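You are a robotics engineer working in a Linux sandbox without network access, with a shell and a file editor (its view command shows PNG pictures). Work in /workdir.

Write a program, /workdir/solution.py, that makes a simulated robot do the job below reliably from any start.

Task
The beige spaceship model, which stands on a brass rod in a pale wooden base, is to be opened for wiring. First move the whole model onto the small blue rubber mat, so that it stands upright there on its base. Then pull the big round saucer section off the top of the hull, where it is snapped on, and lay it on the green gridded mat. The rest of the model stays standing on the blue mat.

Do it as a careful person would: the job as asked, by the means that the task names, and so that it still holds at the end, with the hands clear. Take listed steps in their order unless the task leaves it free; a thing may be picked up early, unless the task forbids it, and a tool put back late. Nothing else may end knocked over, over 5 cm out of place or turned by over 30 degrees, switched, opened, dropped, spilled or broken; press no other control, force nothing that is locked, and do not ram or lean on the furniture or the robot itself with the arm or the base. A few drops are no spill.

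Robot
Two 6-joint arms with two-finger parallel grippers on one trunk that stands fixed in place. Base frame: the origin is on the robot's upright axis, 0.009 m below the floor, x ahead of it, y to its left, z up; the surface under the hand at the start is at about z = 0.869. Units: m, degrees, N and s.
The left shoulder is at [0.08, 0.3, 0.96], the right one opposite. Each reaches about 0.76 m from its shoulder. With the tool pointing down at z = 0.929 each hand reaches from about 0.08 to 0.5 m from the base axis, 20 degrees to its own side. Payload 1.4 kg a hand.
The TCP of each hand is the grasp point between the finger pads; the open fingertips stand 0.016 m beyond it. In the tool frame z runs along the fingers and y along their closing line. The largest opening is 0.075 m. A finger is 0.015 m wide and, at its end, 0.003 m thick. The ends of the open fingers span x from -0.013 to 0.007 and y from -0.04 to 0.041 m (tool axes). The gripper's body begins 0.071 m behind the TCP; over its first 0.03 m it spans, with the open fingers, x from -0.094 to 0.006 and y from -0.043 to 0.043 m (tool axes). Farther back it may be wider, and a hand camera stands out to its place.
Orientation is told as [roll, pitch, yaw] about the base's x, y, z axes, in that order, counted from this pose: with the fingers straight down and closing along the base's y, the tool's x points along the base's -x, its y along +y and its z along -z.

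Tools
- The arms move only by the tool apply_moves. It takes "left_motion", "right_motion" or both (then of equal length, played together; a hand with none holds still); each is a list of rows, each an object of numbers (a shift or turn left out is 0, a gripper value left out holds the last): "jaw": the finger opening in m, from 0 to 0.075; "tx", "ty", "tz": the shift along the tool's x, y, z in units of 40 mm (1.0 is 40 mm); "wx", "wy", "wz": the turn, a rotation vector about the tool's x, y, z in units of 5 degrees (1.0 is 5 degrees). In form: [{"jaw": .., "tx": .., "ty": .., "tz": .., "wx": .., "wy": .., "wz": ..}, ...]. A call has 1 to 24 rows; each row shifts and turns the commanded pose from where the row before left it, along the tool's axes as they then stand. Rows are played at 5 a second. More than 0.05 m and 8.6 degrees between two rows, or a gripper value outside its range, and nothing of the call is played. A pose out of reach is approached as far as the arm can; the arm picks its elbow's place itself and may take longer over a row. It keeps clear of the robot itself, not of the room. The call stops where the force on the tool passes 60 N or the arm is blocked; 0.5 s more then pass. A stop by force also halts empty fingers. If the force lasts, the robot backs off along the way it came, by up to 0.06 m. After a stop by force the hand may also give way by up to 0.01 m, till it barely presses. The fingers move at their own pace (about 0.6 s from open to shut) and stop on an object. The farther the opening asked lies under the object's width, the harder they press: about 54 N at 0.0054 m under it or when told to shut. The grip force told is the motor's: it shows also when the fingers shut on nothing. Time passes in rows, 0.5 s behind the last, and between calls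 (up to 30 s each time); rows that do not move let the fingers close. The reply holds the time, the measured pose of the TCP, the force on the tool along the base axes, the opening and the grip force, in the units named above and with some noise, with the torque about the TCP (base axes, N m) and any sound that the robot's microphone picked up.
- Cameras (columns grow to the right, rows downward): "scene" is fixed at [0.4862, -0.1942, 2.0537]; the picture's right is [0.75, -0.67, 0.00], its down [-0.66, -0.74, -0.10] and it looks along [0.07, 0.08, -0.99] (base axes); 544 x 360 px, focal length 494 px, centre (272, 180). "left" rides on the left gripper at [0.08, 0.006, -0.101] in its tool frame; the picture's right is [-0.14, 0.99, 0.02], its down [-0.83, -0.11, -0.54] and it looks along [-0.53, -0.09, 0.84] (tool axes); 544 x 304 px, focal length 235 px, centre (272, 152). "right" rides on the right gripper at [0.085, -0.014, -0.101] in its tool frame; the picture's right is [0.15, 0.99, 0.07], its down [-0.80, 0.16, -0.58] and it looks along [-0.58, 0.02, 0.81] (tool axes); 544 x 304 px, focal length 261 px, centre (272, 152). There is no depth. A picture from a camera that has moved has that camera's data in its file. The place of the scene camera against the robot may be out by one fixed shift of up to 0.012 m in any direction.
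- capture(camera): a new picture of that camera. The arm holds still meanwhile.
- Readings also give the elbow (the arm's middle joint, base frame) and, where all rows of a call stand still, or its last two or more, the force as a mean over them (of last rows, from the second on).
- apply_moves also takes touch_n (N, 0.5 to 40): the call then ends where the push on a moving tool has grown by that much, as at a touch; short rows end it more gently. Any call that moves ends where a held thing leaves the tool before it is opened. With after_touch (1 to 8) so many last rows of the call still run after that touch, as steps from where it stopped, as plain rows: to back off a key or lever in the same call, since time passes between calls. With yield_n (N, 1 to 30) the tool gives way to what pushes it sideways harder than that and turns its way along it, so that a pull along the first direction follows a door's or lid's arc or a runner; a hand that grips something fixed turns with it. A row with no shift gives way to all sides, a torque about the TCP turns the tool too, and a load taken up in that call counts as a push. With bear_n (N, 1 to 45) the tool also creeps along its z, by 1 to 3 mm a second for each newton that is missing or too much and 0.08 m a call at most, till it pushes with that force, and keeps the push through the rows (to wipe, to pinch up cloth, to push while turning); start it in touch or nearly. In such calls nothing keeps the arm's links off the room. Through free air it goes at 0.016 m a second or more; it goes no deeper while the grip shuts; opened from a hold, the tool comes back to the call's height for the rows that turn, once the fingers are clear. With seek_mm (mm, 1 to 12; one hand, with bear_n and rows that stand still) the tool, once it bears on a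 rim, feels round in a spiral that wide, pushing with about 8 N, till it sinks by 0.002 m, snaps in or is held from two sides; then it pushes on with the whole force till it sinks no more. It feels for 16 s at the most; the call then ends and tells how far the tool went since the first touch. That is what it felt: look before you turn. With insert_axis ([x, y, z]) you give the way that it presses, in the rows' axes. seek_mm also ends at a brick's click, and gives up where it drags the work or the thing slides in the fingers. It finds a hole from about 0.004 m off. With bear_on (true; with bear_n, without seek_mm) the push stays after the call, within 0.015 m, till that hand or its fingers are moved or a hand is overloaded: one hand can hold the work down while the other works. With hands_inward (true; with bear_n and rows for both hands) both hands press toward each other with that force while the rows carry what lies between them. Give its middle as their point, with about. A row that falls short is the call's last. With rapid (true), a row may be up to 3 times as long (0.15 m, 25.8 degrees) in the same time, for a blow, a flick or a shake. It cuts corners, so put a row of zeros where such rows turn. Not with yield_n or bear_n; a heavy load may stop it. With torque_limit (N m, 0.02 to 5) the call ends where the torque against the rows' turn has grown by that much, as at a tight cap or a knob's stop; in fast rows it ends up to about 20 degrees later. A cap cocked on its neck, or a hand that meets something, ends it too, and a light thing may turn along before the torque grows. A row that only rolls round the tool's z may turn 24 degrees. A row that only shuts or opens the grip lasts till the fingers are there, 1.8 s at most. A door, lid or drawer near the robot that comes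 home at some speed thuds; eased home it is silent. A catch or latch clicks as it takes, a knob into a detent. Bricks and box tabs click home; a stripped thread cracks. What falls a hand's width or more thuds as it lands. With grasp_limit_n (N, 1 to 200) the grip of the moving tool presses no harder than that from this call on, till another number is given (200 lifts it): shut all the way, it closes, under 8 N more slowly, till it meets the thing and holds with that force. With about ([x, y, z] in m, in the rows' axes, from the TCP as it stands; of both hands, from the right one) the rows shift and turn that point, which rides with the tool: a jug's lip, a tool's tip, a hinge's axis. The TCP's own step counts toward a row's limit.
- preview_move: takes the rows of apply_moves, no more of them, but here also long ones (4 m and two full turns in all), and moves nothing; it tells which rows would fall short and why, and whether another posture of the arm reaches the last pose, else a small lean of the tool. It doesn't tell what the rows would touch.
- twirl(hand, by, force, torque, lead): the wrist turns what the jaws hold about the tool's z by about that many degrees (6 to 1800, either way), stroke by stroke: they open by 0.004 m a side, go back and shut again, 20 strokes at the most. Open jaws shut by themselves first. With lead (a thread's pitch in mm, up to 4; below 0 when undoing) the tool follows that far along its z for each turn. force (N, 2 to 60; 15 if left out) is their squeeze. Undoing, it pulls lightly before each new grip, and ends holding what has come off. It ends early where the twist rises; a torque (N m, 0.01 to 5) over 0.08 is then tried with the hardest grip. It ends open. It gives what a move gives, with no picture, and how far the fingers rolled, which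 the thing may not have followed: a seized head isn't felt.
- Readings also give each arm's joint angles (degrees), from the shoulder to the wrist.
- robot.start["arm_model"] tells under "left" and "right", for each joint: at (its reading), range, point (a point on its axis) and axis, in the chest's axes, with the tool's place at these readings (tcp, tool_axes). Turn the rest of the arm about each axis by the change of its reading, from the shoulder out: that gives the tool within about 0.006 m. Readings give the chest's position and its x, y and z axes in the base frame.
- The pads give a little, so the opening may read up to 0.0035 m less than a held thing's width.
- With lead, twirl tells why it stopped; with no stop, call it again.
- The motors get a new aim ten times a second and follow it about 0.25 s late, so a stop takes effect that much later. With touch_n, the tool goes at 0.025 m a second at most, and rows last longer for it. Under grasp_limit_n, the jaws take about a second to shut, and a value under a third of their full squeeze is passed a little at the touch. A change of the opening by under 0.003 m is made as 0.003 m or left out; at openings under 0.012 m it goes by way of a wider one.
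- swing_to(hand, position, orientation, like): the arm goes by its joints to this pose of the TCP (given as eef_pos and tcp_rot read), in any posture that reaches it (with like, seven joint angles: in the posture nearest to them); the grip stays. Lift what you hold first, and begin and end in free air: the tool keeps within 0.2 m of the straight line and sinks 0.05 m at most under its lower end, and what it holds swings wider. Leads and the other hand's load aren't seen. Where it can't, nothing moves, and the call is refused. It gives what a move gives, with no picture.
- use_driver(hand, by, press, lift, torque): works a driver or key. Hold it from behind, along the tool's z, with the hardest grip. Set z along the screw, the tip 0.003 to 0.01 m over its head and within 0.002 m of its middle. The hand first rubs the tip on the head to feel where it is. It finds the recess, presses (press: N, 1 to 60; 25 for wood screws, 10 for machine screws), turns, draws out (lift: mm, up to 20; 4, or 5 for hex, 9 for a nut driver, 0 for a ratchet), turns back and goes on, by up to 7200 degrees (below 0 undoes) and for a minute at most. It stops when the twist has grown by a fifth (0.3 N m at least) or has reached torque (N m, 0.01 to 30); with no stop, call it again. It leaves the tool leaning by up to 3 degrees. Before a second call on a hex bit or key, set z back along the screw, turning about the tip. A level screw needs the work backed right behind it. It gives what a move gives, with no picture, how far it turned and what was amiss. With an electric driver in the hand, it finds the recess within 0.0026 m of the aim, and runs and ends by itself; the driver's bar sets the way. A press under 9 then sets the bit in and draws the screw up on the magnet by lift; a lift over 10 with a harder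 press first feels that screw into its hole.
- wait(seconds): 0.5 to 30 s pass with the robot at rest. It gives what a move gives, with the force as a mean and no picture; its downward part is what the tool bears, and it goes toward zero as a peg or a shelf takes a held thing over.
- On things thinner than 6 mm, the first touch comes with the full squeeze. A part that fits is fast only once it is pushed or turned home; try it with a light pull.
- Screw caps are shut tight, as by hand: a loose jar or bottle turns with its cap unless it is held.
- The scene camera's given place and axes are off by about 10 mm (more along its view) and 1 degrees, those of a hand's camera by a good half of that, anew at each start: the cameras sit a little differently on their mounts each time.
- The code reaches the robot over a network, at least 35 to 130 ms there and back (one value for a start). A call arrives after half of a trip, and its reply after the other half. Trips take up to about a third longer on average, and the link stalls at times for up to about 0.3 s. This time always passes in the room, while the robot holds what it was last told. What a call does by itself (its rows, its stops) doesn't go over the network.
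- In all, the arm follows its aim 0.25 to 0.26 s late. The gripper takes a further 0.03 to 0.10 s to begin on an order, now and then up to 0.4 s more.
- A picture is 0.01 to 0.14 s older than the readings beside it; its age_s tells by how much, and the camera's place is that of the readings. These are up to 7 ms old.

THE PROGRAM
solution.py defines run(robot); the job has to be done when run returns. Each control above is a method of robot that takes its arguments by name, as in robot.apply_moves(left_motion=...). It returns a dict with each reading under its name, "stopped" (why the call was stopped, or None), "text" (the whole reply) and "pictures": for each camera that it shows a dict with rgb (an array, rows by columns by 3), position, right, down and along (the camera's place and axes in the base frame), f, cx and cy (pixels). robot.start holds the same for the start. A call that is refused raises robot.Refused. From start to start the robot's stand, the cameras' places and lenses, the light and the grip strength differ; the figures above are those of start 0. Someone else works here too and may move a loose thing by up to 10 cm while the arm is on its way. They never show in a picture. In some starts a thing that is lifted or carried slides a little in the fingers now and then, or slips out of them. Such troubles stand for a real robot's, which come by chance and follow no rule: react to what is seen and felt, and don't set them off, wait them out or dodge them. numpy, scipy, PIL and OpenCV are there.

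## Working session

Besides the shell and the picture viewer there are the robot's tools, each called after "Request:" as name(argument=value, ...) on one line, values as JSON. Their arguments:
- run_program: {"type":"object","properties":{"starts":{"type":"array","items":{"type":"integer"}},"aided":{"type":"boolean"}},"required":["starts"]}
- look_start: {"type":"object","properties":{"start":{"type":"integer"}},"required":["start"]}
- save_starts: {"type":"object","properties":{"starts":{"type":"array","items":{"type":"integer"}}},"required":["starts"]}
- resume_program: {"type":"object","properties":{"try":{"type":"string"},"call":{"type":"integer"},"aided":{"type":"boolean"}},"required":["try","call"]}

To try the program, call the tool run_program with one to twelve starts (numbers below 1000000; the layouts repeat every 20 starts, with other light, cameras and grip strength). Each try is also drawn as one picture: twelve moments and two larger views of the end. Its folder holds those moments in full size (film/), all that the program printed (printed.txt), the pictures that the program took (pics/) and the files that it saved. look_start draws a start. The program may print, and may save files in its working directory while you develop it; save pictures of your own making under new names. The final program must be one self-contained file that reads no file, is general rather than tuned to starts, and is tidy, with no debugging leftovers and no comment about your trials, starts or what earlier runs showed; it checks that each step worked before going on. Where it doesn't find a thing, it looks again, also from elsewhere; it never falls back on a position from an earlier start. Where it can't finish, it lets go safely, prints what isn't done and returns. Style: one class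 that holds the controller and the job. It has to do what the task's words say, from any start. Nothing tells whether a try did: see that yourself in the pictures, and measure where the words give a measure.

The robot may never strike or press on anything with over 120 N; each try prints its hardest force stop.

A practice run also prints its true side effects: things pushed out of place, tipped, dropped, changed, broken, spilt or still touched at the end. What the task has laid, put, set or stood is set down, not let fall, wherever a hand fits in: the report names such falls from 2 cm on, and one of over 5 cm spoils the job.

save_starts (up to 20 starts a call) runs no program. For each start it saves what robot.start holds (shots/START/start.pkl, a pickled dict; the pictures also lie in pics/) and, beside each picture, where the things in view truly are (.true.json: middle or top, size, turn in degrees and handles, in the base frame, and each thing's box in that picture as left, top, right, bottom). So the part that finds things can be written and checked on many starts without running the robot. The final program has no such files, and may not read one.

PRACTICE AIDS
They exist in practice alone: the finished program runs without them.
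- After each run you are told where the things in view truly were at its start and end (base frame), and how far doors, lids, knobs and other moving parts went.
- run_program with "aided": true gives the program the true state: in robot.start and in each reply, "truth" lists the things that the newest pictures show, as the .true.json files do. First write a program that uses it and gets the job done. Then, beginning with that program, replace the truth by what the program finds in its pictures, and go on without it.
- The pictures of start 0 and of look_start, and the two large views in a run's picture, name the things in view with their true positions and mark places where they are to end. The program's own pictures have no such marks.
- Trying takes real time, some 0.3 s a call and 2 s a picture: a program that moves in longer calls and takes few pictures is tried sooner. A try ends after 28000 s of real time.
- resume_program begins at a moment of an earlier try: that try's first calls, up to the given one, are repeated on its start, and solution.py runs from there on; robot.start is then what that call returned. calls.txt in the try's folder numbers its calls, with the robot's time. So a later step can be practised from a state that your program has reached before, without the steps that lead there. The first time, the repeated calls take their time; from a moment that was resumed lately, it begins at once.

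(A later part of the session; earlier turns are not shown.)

```bash
cd /workdir && sed -n 820,1300p main.py; cat dbg.py; cat fm.py; cat ed.py
```

```text
            self.survey(["model"])
        raise RuntimeError(f"the {side} camera does not show the model")

    def off_mat(self, colour, point):
        """How far a point is from a mat's middle, along the mat and across it."""
        return np.abs(apply(np.linalg.inv(mat_pose(self.mats[colour], 0)), point)[:2])

    def model_placed(self):
        return (self.model is not None and self.mats["blue"] is not None
                and np.linalg.norm(self.off_mat("blue", apply(self.model, MIDDLE))) < 0.019)

    def saucer_placed(self):
        return self.saucer is not None and np.all(self.off_mat("green", self.saucer[:3, 3]) < (0.06, 0.035))

    # ------------------------------------------------------------ planning

    def posture(self, side, tool, obstacles, others=None):
        """The posture for a grasp, if the arm can go in and out clear of things; else None."""
        arm, q = self.arms[side], None
        for distance in (0, STANDOFF / 2, STANDOFF, 0):
            q = inverse(arm, backed(tool, distance), q)
            if not easy(arm, q) or clearance(balls(arm, q), obstacles) < 0.006:
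                return None
            if clearance(balls(arm, q), [], others) < 0.025:
                return None
        return q

    def plan_lay(self, side):
        """The tool's pose that lays the saucer in the middle of the green mat, or None."""
        arm, other = self.arms[side], self.arms[OTHER[side]]
        middle = np.r_[self.mats["green"][:2], self.bench + 0.058]
        outward = heading(middle - arm.points[1])
        roll = 90 if side == "right" else -90
        for offset in sorted(range(-60, 61, 5), key=abs):
            tool = grasp_at(middle, outward + offset, -0.068, 22, roll)
            if (self.posture(side, tool, [], balls(other, other.aim)) is not None
                    and easy(arm, inverse(arm, pose(0.1 * UP) @ tool))):
                return tool
        return None

    def plan_pull(self, model):
        """The hand that pulls, its grasp on the rim and the other hand's on the rod, or None."""
        hull, whole = obstacle(HULL, model), obstacle(WHOLE, model)[1:]
        for angle, side, azimuth in product(ROD_ANGLES, ("right", "left"), (80, 90, 70, 100, 110, 125, 140)):
            rim = grasp_at(SEAT, azimuth, -0.072, roll=90 if side == "right" else -90)
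            rod = grasp_at(rod_at(ROD_HEIGHT), angle, 0.012)
            q = self.posture(side, model @ rim, hull)
            if q is not None and self.posture(OTHER[side], model @ rod, whole, balls(self.arms[side], q)) is not None:
                return side, rim, rod
        return None

    def goal(self, azimuth):
        """The model's pose on the blue mat."""
        top = np.r_[self.mats["blue"][:2], self.bench + MAT_SIZES["blue"][2]]
        return pose(top) @ turn("z", azimuth) @ pose(-MIDDLE)

    def plan_carry(self):
        """The hand, its grasp on the rod and the model's heading on the mat.

        The base is turned toward the mat's length as far as leaves the saucer within easy reach.
        """
        now = heading(self.model[:, 0])

        def cost(change):
            return max(abs(wrap(now + change + BASE_TURN - self.mats["blue"][2], 180)), 30) + 0.3 * abs(change)

        def can_hold(side, rod, model):
            return self.posture(side, model @ rod, obstacle(self.shape, model)[1:]) is not None

        grasps = [(side, grasp_at(rod_at(ROD_HEIGHT), angle, beyond))
                  for angle, beyond, side in product(ROD_ANGLES, (0.014, 0.006), SIDES)]
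        grasps = [grasp for grasp in grasps if can_hold(*grasp, self.model)]
        for change in sorted(range(-90, 91, 10), key=cost):
            goal = self.goal(now + change)
            for grasp in grasps:
                if can_hold(*grasp, goal) and (self.shape is HULL or self.plan_pull(goal)):
                    return *grasp, now + change
        raise RuntimeError("no hand can carry the model to the blue mat")

    # ------------------------------------------------------------ the steps

    def approach(self, side, grasp, opening):
        """Bring the fingers round a place on the model, led by the hand's own camera."""
        before = self.model
        if not self.travel(side, inverse(self.arms[side], backed(self.model @ grasp, STANDOFF))):
            return False
        if not self.held and (not self.see_model("scene", self.look("scene"))
                              or np.any(apart(before, self.model) > (0.012, 4))):
            return False
        for distance in (STANDOFF, 0.05, 0, 0, 0, None):
            relative = self.register(side)
            if relative is None:
                break
            miss = np.abs(apply(np.linalg.inv(relative), grasp[:3, 3]))
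            if np.all(miss < np.array([0.006, 0.0025, 0.005]) * (2 if distance is None else 1)):
                return True
            if distance == STANDOFF:
                self.set_jaw(side, opening)
            if distance is None or not self.move(side, backed(self.model @ grasp, distance), 0.012):
                break
            self.settle(side, 0.004 if distance else 0.002)
        self.move(side, backed(self.model @ grasp, STANDOFF), 0.015)
        self.set_jaw(side, OPEN)
        return False

    def take(self, side, grasp, what):
        """Grasp the rod or the saucer's rim, and check by the opening that it is held."""
        if not self.approach(side, grasp, AJAR if what == "rod" else OPEN):
            return False
        self.held[side] = what
        self.set_jaw(side, 0.0, ROD_GRIP if what == "rod" else SAUCER_GRIP)
        if self.gripping(side):
            return True
        self.let_go(side)
        return False

    def withdraw(self, side):
        self.move(side, backed(self.aimed(side), STANDOFF), 0.015)

    def let_go(self, side):
        """Take the strain off a hand, open it and draw it back."""
        if self.arms[side].load:
            self.bear(side, 0.0)
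        self.set_jaw(side, AJAR if self.held.pop(side) == "rod" else OPEN, SAUCER_GRIP)
        self.settle(side, 0.005)
        self.withdraw(side)
        self.set_jaw(side, OPEN)

    def lift(self, side):
        """Take over the model's weight, whatever it is, till it leaves the bench."""
        height = self.tool(side)[2, 3]
        for load in np.arange(5.0, 17.0):
            if not self.bear(side, load) or not self.gripping(side):
                return False
            if self.tool(side)[2, 3] > height + 0.007:
                return self.move(side, pose(CARRY_HEIGHT * UP) @ self.aimed(side), 0.006, load - 1.5)
        return False

    def carry(self, side, azimuth):
        """Carry the model low over the bench, leg by leg, watching it and the mat, and set it down."""
        arm, bias = self.arms[side], self.arms[side].bias
        hold = np.linalg.inv(self.model) @ self.tool(side)
        ground = self.model[2, 3]
        going = self.lift(side)
        for _ in range(12):
            going = going and self.settle(side, 0.004) and self.gripping(side)
            if not going:
                break
            view, tool = self.look("scene"), self.tool(side)
            guess = tool @ np.linalg.inv(hold)
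            seen, share = fit(view, self.shape, guess, tool[:3, 3], (0.004, 0.004, 0.012), (1.5, 1.5, 5))
            self.model = seen if share > SEEN else guess
            slip = difference(guess, self.model)
            if abs(slip[2]) > 0.008 or abs(slip[5]) > np.radians(4):
                hold = np.linalg.inv(displaced(guess, slip * (0, 0, 1, 0, 0, 1), guess[:3, 3])) @ tool
            self.see_mat("blue", "scene", view)
            goal = self.goal(azimuth)
            over = pose((CARRY_HEIGHT - MAT_SIZES["blue"][2]) * UP) @ goal @ hold
            distance, angle = apart(self.aimed(side), over)
            ground = goal[2, 3] if distance < 0.08 else self.bench
            if (distance < 0.003 and angle < 3) or hold[2, 3] > ROD_HEIGHT + 0.025:
                break
            leg = between(self.aimed(side), over, 1 / np.ceil(distance / 0.11 + 1e-6))
            leg[2, 3] = over[2, 3]
            going = self.move(side, leg, 0.012)
        if self.gripping(side):
            down = self.aimed(side)
            down[2, 3] = ground + hold[2, 3] - 0.002
            self.move(side, down, 0.004)
            arm.bias = bias
        self.model = upright(self.aimed(side) @ np.linalg.inv(hold))
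        self.model[2, 3] = ground

    def move_model(self):
        side, rod, azimuth = self.plan_carry()
        self.park(OTHER[side], [between(self.model, self.goal(azimuth), share) for share in (0.5, 1)])
        if self.take(side, rod, "rod"):
            self.carry(side, azimuth)
            self.let_go(side)

    def pull(self, side):
        """Pull upward ever harder, with the other hand pressing down, till the saucer comes off."""
        holder, start = OTHER[side], self.aimed(side)
        height = self.tool(side)[2, 3]
        for force in np.arange(4.0, MOST_PULL + 1, 1.5):
            if self.arms[holder].load > -force - 1:
                self.bear(holder, -force - 5)
            going = self.bear(side, force)
            if not going or not self.gripping(side) or self.tool(side)[2, 3] > height + 0.02:
                break
        if "pop" in self.reading["text"] or self.tool(side)[2, 3] > height + 0.035:
            self.shape = HULL
            self.move(side, pose(0.05 * UP) @ start, load=SAUCER_WEIGHT)
        else:
            self.bear(side, 0.0)
        self.bear(holder, 0.0)
        return self.shape is HULL and self.gripping(side)

    def lay(self, side, hold):
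        """Bring the held saucer over the green mat, lower it till the mat bears it, and let go."""
        self.see_mat("green", "scene", self.look("scene"))
        down = self.plan_lay(side)
        if down is None:
            raise RuntimeError("the green mat is out of reach")
        start = self.aimed(side)
        high = pose(np.r_[down[:2, 3], min(start[2, 3], down[2, 3] + 0.33)]) @ turn("z", heading(down[:, 2]) - heading(start[:, 2])) @ pose(axes=start[:3, :3])
        going = self.move(side, high, 0.02) and self.move(side, pose(0.06 * UP) @ down, 0.018)
        for _ in range(3):
            if not (going and self.settle(side, 0.004) and self.gripping(side)):
                break
            view, tool = self.look("scene"), self.tool(side)
            guess = tool @ np.linalg.inv(hold)
            seen, share = fit(view, SAUCER, guess, tool[:3, 3], 0.009, (5, 5, 10))
            self.saucer = seen if share > SEEN - 0.06 else guess
            self.see_mat("green", "scene", view)
            miss = np.r_[self.mats["green"][:2] - self.saucer[:2, 3], 0]
            if np.linalg.norm(miss) < 0.008:
                break
            going = self.move(side, pose(miss) @ self.aimed(side), 0.012)
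        if self.gripping(side):
            self.move(side, pose(-0.06 * UP) @ self.aimed(side), 0.005, 0.0)
        self.saucer = pose(np.r_[(self.tool(side) @ np.linalg.inv(hold))[:2, 3], self.bench + 0.028])
        self.set_jaw(side, 0.04, SAUCER_GRIP)
        self.set_jaw(side, 0.062, SAUCER_GRIP)
        self.held.pop(side)
        self.withdraw(side)
        self.move(side, pose(0.08 * UP) @ self.aimed(side))
        self.set_jaw(side, OPEN)

    def open_model(self):
        plan = self.plan_pull(self.model)
        if plan is None:
            raise RuntimeError("the hands cannot reach both the rod and the saucer")
        side, rim, rod = plan
        if not self.travel(side, inverse(self.arms[side], backed(self.model @ rim, STANDOFF))):
            self.park(side)
        if not self.take(OTHER[side], rod, "rod"):
            return
        if self.take(side, rim, "saucer"):
            hold = np.linalg.inv(self.model @ pose(SEAT)) @ self.tool(side)
            if self.pull(side):
                self.lay(side, hold)
            else:
                self.let_go(side)
        self.let_go(OTHER[side])

    def get_ready(self):
        for side in SIDES:
            raised = self.aimed(side)
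            raised[2, 3] = max(raised[2, 3], self.bench + 0.1)
            self.move(side, raised, 0.04)
            self.park(side)
            self.calibrate(side)

    def work(self):
        self.get_ready()
        self.survey(["model"])
        far, near = sorted(SIDES, key=lambda side: -np.linalg.norm(self.model[:3, 3] - self.arms[side].points[0]))
        self.look_closely(far)
        self.park(far)
        self.look_closely(near)
        for _ in range(12):
            self.survey(["model", "saucer", "blue mat", "green mat"])
            if not self.model_placed():
                self.move_model()
            elif self.shape is WHOLE:
                self.open_model()
            else:
                break

    def run(self):
        try:
            self.work()
        except (RuntimeError, self.robot.Refused) as trouble:
            print("Stopped:", trouble)
        for side in list(self.held):
            self.let_go(side)
        for side in reversed(SIDES):
            self.park(side)
        print(self.model_placed(), self.saucer_placed())


def run(robot):
    ModelOpener(robot).run()


# ================= development logging =================
np.set_printoptions(precision=3, suppress=True, linewidth=220)
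_S = SimpleNamespace(depth=0, me=None, truth=None, n=0, pic=0)
def _f(v):
    if isinstance(v, np.ndarray) and v.shape == (4, 4):
        e = Rotation.from_matrix(v[:3, :3]).as_euler("xyz", degrees=True)
        if abs(v[2, 2]) > 0.8: return f"T{v[:3,3]}{e.round(1)}"
        return f"H{v[:3,3]}az{heading(v[:,2]):.0f} dip{-np.degrees(np.arcsin(v[2,2])):.1f}"
    if isinstance(v, SimpleNamespace): return "ns"
    if isinstance(v, (tuple, list)): return "(" + ",".join(map(_f, v[:6])) + ")"
    if isinstance(v, (float, np.floating)): return f"{v:.3f}"
    if isinstance(v, np.ndarray) and v.ndim > 1: return f"arr{v.shape}"
    if isinstance(v, np.ndarray) and v.shape == (6,): return str(v.round())
    return str(v)
def _p(*a): print(f"[{_S.n:3d}]" + "  " * _S.depth, *a)
def _wrap(name, quiet=False):
    orig = getattr(ModelOpener, name)
    def w(self, *a, **k):
        _S.me = self
        if not quiet: _p(name, *map(_f, a))
        _S.depth += 1
        try: r = orig(self, *a, **k)
        finally: _S.depth -= 1
        extra = ""
        if name in ("see_model", "register"): extra = f"{_f(self.model)} bench {self.bench:.4f} {_err(self.model)}"
        if name == "register": A = self.arms[a[0]]; extra += f" dq{(A.nominal.at - A.at).round(1)} sh{((A.points - A.nominal.points)[0] * 1000).round()}"
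        if name == "see_mat": extra = _f(self.mats[a[0]])
        if name == "see_saucer": extra = _f(self.saucer)
        if name in ("move", "bear", "settle", "set_jaw", "travel"):
            s = a[0]; d = difference(self.aimed(s), self.tool(s))
            extra = f"err{(d[:3]*1000).round()}{np.degrees(d[3:]).round(1)} F{np.array(self.reading[s+'_ft_force'])} w{self.reading[s+'_grip_width']} g{self.reading[s+'_grasp_force']}"
        _p(name if quiet else "=" + name, *(map(_f, a) if quiet else ()), "->", _f(r), extra)
        return r
    setattr(ModelOpener, name, w)
def _err(T):
    o = (_S.truth or {}).get("spaceship model")
    if o is None or T is None: return ""
    return f"vs true {((apply(T, (-.055, -.006, .1725)) - o['centre']) * 1000).round()} yaw {o.get('yaw')} tilt {o.get('tilt')} foot {o.get('foot_top_z')}"
for _n in "park calibrate survey look_closely approach take let_go lift carry move_model pull lay open_model fetch_saucer set_down".split():
    if hasattr(ModelOpener, _n): _wrap(_n)
for _n in "move bear settle set_jaw travel see_model see_mat see_saucer register plan_carry plan_lay".split(): _wrap(_n, True)
_fit0, _search0 = fit, search
def _draw(view, shape, T):
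    im = cv2.resize((view.rgb[..., ::-1] * 255).astype(np.uint8), None, fx=2, fy=2, interpolation=cv2.INTER_CUBIC)
    e = outline(view, shape, T, 3)
    if len(e.points):
        for p, b in zip(e.pixels, match(view, e, 1)[1]):
            cv2.circle(im, tuple(((p + 0.5) * 2).astype(int).tolist()), 1, (0, 255, 0) if b > 0.5 else (0, 0, 255), -1)
    _S.pic += 1
    cv2.imwrite(f"fit_{_S.n:03d}_{_S.pic:02d}.jpg", im)
def fit(view, shape, guess, *a):
    T, s = _fit0(view, shape, guess, *a)
    if not getattr(_S, "mute", False):
        d = difference(pose(a[0]), T @ np.linalg.inv(guess) @ pose(a[0]))
        _p("fit", _f(T), f"share {s:.2f} moved{(d[:3]*1000).round()}{np.degrees(d[3:]).round(1)}", _err(T) if (shape is WHOLE or shape is HULL) and len(view.rgb) == 360 else "")
        _draw(view, shape, T)
    return T, s
def search(view, shape, *a):
    _S.mute = True
    T, s = _search0(view, shape, *a)
    _S.mute = False
    _p("search", _f(T), f"share {s:.2f}")
    if T is not None: _draw(view, shape, T)
    return T, s
class _Robot:
    def __init__(self, robot): self.r = robot; self.start = robot.start; self.Refused = robot.Refused
    def __getattr__(self, name):
        def call(**k):
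            r = getattr(self.r, name)(**k); _S.n += 1
            t = r.get("truth")
            if t:
                t = t["things"] if isinstance(t, dict) and "things" in t else t
                _S.truth = {**(_S.truth or {}), **{o["name"]: o for o in t}}
            notes = [l for l in r["text"].split("\n") if any(w in l for w in ("heard", "reach", "left the", "slip", "stop"))]
            if r.get("stopped") or notes: _p("!!", r.get("stopped"), notes)
            return r
        return call
def run(robot):
    m = ModelOpener(_Robot(robot)); m.run()
    print("time", m.reading["time"])
import warnings; warnings.simplefilter("ignore")
import cv2,numpy as np,sys,glob
# fm.py run scale n n n...
d=sys.argv[1];sc=float(sys.argv[2]);ims=[]
for n in sys.argv[3:]:
    f=sorted(glob.glob(f'runs/{d}/fit_{int(n):03d}_*.jpg'))[0]
    im=cv2.imread(f)
    if im.shape[0]==608: im=im[::-1,::-1].copy()
    cv2.putText(im,n,(5,25),0,0.9,(0,255,255),2);ims.append(im)
H=max(i.shape[0] for i in ims)
ims=[cv2.resize(cv2.copyMakeBorder(i,0,H-i.shape[0],0,0,0),None,fx=sc,fy=sc,interpolation=cv2.INTER_AREA) for i in ims]
if len(ims)%2: ims.append(ims[0]*0)
cv2.imwrite('v/m.png',np.vstack([np.hstack(ims[k:k+2]) for k in range(0,len(ims),2)]))
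class Ed:
    def __init__(s,f='main.py'): s.f=f;s.s=open(f).read()
    def rep(s,a,b):
        assert s.s.count(a)==1,(s.s.count(a),a)
        s.s=s.s.replace(a,b)
    def span(s,a,z,b):
        assert s.s.count(a)==1,(s.s.count(a),a)
        i=s.s.index(a);j=s.s.index(z,i+1);s.s=s.s[:i]+b+s.s[j:]
    def save(s): open(s.f,'w').write(s.s)
```

```bash
cd /workdir && cat main.py dbg.py > solution.py
```

```text
(no output)
```

Request:
run_program(starts=[0,9], aided=true)

```text
start 0: the program ran to its end; ended at 191 s after 102 calls; force stops 0; side effects: none; picture: runs/014_start0/film.png
truly, at the start (base frame, m): spaceship model middle [0.744, -0.099, 1.041], turned -90.0 degrees; soldering mat top [0.525, 0.029, 0.872], turned -84.0 degrees; green work mat middle [0.452, -0.34, 0.87], turned -90.0 degrees; soft dusting brush middle [0.6, 0.474, 0.873], turned -38.0 degrees; silicone soldering mat middle [0.525, 0.029, 0.871], turned -90.0 degrees; wiring note middle [0.72, -0.333, 0.869], its own corners [[0.619, -0.269, 0.869], [0.621, -0.399, 0.869], [0.821, -0.397, 0.869], [0.819, -0.267, 0.869]], 100% lying open; black lead middle [0.691, -0.485, 0.872]; red lead middle [0.693, -0.496, 0.872]
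truly, at the end (base frame, m): spaceship model middle [0.499, 0.058, 1.046], turned -51.0 degrees; saucer section middle [0.455, -0.342, 0.894], turned -71.0 degrees; green work mat middle [0.452, -0.34, 0.87], turned -90.0 degrees; soft dusting brush middle [0.6, 0.474, 0.873], turned -38.0 degrees
truly, parts that move: fine current knob turns from 0 (shut) to 300 (open) degrees: 0 at the start, 0 to 0 on the way, 0 at the end; current knob turns from 0 (shut) to 300 (open) degrees: 150 at the start, 150 to 150 on the way, 150 at the end; fine voltage knob turns from 0 (shut) to 300 (open) degrees: 0 at the start, 0 to 0 on the way, 0 at the end; voltage knob turns from 0 (shut) to 300 (open) degrees: 0 at the start, 0 to 0 on the way, 0 at the end; power button slides from 0 (shut) to 4 (open) mm: -0 at the start, -0 to -0 on the way, -0 at the end; clamp lever turns from 0 (shut) to 42 (open) degrees: -0 at the start, -0 to -0 on the way, -0 at the end
 -2. ] 
[ 89]     see_mat green scene ns -> True [ 0.45  -0.338 90.     1.   ]
[ 90]     move right H[ 0.385 -0.338  0.923]az8 dip22.0 0.005 0.000 -> True err[3. 0. 8.][-0.6 -1.8  0.2] F[-0.6  0.   4.5] w0.0213 g20.5
[ 91]     set_jaw right 0.040 24 -> None err[2. 0. 4.][-0.5 -0.7  0.2] F[ 0.1 -0.2  1.4] w0.0405 g0.5
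[ 92]     set_jaw right 0.062 24 -> None err[-0.  1. -0.][-0.2 -0.4  0.1] F[ 0.9 -0.1  1.7] w0.0624 g0.1
[ 93]       !! None ["right hand out of reach, approached as far as the arm can: row 11 (row 11: the arm would meet the robot's body; short by 0.003 m and 0.0 degrees)"]
[ 93]     move right H[ 0.267 -0.355  0.923]az8 dip22.0 0.015 -> False err[0. 0. 0.][0. 0. 0.] F[ 1.5  1.3 -1.9] w0.0624 g0.0
[ 94]     move right H[ 0.27  -0.351  0.998]az8 dip22.5 -> True err[-3. -3. -2.][0.1 0.2 0.1] F[ 1.6  1.5 -1.4] w0.0624 g0.0
[ 95]     set_jaw right 0.075 -> None err[-3. -2. -1.][-0.5 -0.1  0. ] F[ 0.8 -0.1 -0.8] w0.075 g0.2
[ 95]   =lay -> None 
[ 95]   let_go left
[ 96]     set_jaw left 0.034 24 -> None err[ 1. -0.  2.][-0.9 -0.3  0.2] F[0.2 0.3 2.2] w0.0339 g0.0
[ 96]     settle left 0.005 -> True err[ 1. -0.  2.][-0.9 -0.3  0.2] F[0.2 0.3 2.2] w0.0339 g0.0
[ 97]     move left H[0.432 0.007 1.067]az9 dip-0.1 0.015 -> True err[ 5. -3. -9.][ 0.6  0.8 -0.3] F[ 3.4 -3.5 -0.1] w0.0339 g0.1
[ 98]     set_jaw left 0.075 -> None err[ 5. -3. -8.][ 0.5  0.7 -0. ] F[ 2.4 -2.6 -0.8] w0.0747 g0.1
[ 98]   =let_go -> None 
[ 98] =open_model -> None 
[ 98] survey (model,saucer,blue mat,green mat)
[ 99]     fit T[0.54  0.025 0.869][ -0.1  -0.1 -51.1] share 0.77 moved[ 1. -1.  2.][-0.1  0.  -0.1] vs true [ 2.  6. -5.] yaw -51.0 tilt 0 foot [0.873, 1.219]
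[ 99]   see_model scene ns -> True T[0.54  0.025 0.869][  0.    0.  -51.1] bench 0.8647 vs true [ 2.  6. -5.] yaw -51.0 tilt 0 foot [0.873, 1.219]
[ 99]     fit T[ 0.452 -0.345  0.88 ][ 1.4  1.2 -0.3] share 0.92 moved[ -3. -15. -12.][ 1.4  1.2 -0.3] 
[ 99]   see_saucer scene ns -> True T[ 0.452 -0.345  0.88 ][ 1.4  1.2 -0.3]
[ 99]   see_mat blue scene ns -> True [ 0.524  0.032 89.537  1.002]
[ 99]   see_mat green scene ns -> True [ 0.45  -0.338 90.     1.   ]
[ 99] =survey -> None 
[ 99] park right
[100]   travel right [-50. -45. 145.  10.  90.   0.] -> True err[-5.  1. -3.][ 0.5  0.1 -0.2] F[1.2 0.5 0.2] w0.075 g0.0
[100] =park -> True 
[100] park left
[102]   travel left [-50. -45. 145.  10.  90.   0.] -> True err[ 0. -1.  0.][-0.1  0.3 -0. ] F[1.1 0.4 3.6] w0.0747 g0.1
[102] =park -> True 
True True
time 190.8

start 9: the program ran to its end; ended at 180 s after 104 calls; force stops 0; side effects: none; picture: runs/014_start9/film.png
truly, at the start (base frame, m): spaceship model middle [0.707, 0.184, 1.024], turned -89.0 degrees; soldering mat top [0.484, 0.306, 0.855], turned -83.0 degrees; silicone soldering mat middle [0.484, 0.306, 0.854], turned -89.0 degrees; green work mat middle [0.421, -0.066, 0.853], turned -89.0 degrees; black lead middle [0.661, -0.213, 0.856]; barrel plug middle [0.65, -0.432, 0.857], turned -154.0 degrees; red lead middle [0.67, -0.212, 0.855]; blue led board middle [0.519, -0.591, 0.857], turned -38.0 degrees; red clip lead middle [0.727, -0.14, 0.853]; wiring note middle [0.689, -0.051, 0.852], its own corners [[0.586, 0.01, 0.852], [0.591, -0.12, 0.852], [0.791, -0.112, 0.852], [0.786, 0.018, 0.852]], 100% lying open; red led board middle [0.584, -0.672, 0.857], turned -89.0 degrees; soldering iron cord middle [0.818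, -0.209, 0.89]; strip of masking tape middle [0.712, 0.297, 1.195], turned -89.0 degrees
truly, at the end (base frame, m): spaceship model middle [0.459, 0.336, 1.029], turned -50.0 degrees; blue led board middle [0.519, -0.591, 0.857], turned -38.0 degrees; strip of masking tape middle [0.392, 0.428, 1.2], turned -50.0 degrees; red led board middle [0.584, -0.672, 0.857], turned -89.0 degrees
truly, parts that move: fine current knob turns from 0 (shut) to 300 (open) degrees: 0 at the start, 0 to 0 on the way, 0 at the end; current knob turns from 0 (shut) to 300 (open) degrees: 150 at the start, 150 to 150 on the way, 150 at the end; fine voltage knob turns from 0 (shut) to 300 (open) degrees: 0 at the start, 0 to 0 on the way, 0 at the end; voltage knob turns from 0 (shut) to 300 (open) degrees: 0 at the start, 0 to 0 on the way, 0 at the end; earth terminal turns from 0 (shut) to 360 (open) degrees: 0 at the start, 0 to 0 on the way, 0 at the end; clamp lever turns from 0 (shut) to 42 (open) degrees: -0 at the start, -0 to -0 on the way, -0 at the end
ight H[ 0.374 -0.106  0.912]az49 dip22.0 0.005 0.000 -> True err[2. 1. 8.][ 0.2 -2.1  0.3] F[ 0.8 -0.5  2.3] w0.0255 g20.8
[ 93]     set_jaw right 0.040 24 -> None err[0. 1. 3.][ 0.  -1.3  0.3] F[-0.1  0.7  1. ] w0.0405 g0.2
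[ 94]     set_jaw right 0.062 24 -> None err[-0.  1.  3.][ 0.  -1.1  0.3] F[0.8 0.1 0.4] w0.0625 g0.0
[ 95]     move right H[ 0.295 -0.196  0.912]az49 dip22.0 0.015 -> True err[ 0. -0. -0.][-0.5 -0.2 -0. ] F[ 1.4  1.8 -0.8] w0.0625 g0.0
[ 96]     move right H[ 0.295 -0.196  0.992]az49 dip22.0 -> True err[-1. -0. -4.][-0.4  0.2 -0. ] F[-0.1  1.5 -2.7] w0.0625 g0.0
[ 97]     set_jaw right 0.075 -> None err[-1. -0. -3.][-0.4 -0.  -0. ] F[ 0.6  1.4 -2.7] w0.075 g0.1
[ 97]   =lay -> None 
[ 97]   let_go left
[ 98]     set_jaw left 0.034 24 -> None err[-1. -1. -0.][-0.3  0.3 -0.1] F[ 1.2  0.  -1. ] w0.0345 g0.0
[ 98]     settle left 0.005 -> True err[-1. -1. -0.][-0.3  0.3 -0.1] F[ 1.2  0.  -1. ] w0.0345 g0.0
[ 99]     move left H[0.4   0.28  1.053]az10 dip-0.1 0.015 -> True err[-1.  1.  3.][-0.1 -0.4  0. ] F[2.7 1.  0.9] w0.0345 g0.1
[100]     set_jaw left 0.075 -> None err[-1.  1.  3.][-0.1 -0.3 -0.1] F[ 1.4 -0.7  1.9] w0.0745 g0.1
[100]   =let_go -> None 
[100] =open_model -> None 
[100] survey (model,saucer,blue mat,green mat)
[101]     fit T[0.504 0.301 0.854][ -0.1  -0.  -49.4] share 0.70 moved[-1.  0. -0.][-0.1  0.1  0.1] vs true [ 5.  3. -2.] yaw -50.0 tilt 0 foot [0.856, 1.202]
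[101]   see_model scene ns -> True T[0.504 0.301 0.854][  0.    0.  -49.4] bench 0.8539 vs true [ 5.  2. -2.] yaw -50.0 tilt 0 foot [0.856, 1.202]
[101]     fit T[ 0.42  -0.078  0.883][ 2.   7.2 -2.7] share 0.82 moved[ -2. -23.   1.][ 2.2  7.1 -2.8] 
[101]   see_saucer scene ns -> True T[ 0.42  -0.078  0.883][ 2.   7.2 -2.7]
[101]   see_mat blue scene ns -> True [ 0.485  0.306 91.62   0.955]
[101]   see_mat green scene ns -> True [ 0.425 -0.064 91.394  0.961]
[101] =survey -> None 
[101] park right
[102]   travel right [-50. -45. 145.  10.  90.   0.] -> True err[-0.  2. -5.][1.  0.4 0.2] F[ 1.   1.  -1.7] w0.075 g0.0
[102] =park -> True 
[102] park left
[102]   travel left [-90. -45. 145.  10.  90.   0.] -> False err[-1.  1.  3.][-0.1 -0.3 -0.1] F[ 2.  -0.9  1. ] w0.0745 g0.2
[102]   travel left [-90. -45. 165. -20.  90.   0.] -> False err[-1.  1.  3.][-0.1 -0.3 -0.1] F[ 2.  -0.9  1. ] w0.0745 g0.2
[104]   travel left [-90. -40. 115.  35.  90.   0.] -> True err[-1.  1.  4.][ 0.8 -0.1 -0.2] F[1.3 2.1 3.3] w0.0745 g0.0
[104] =park -> True 
True True
time 179.9
```

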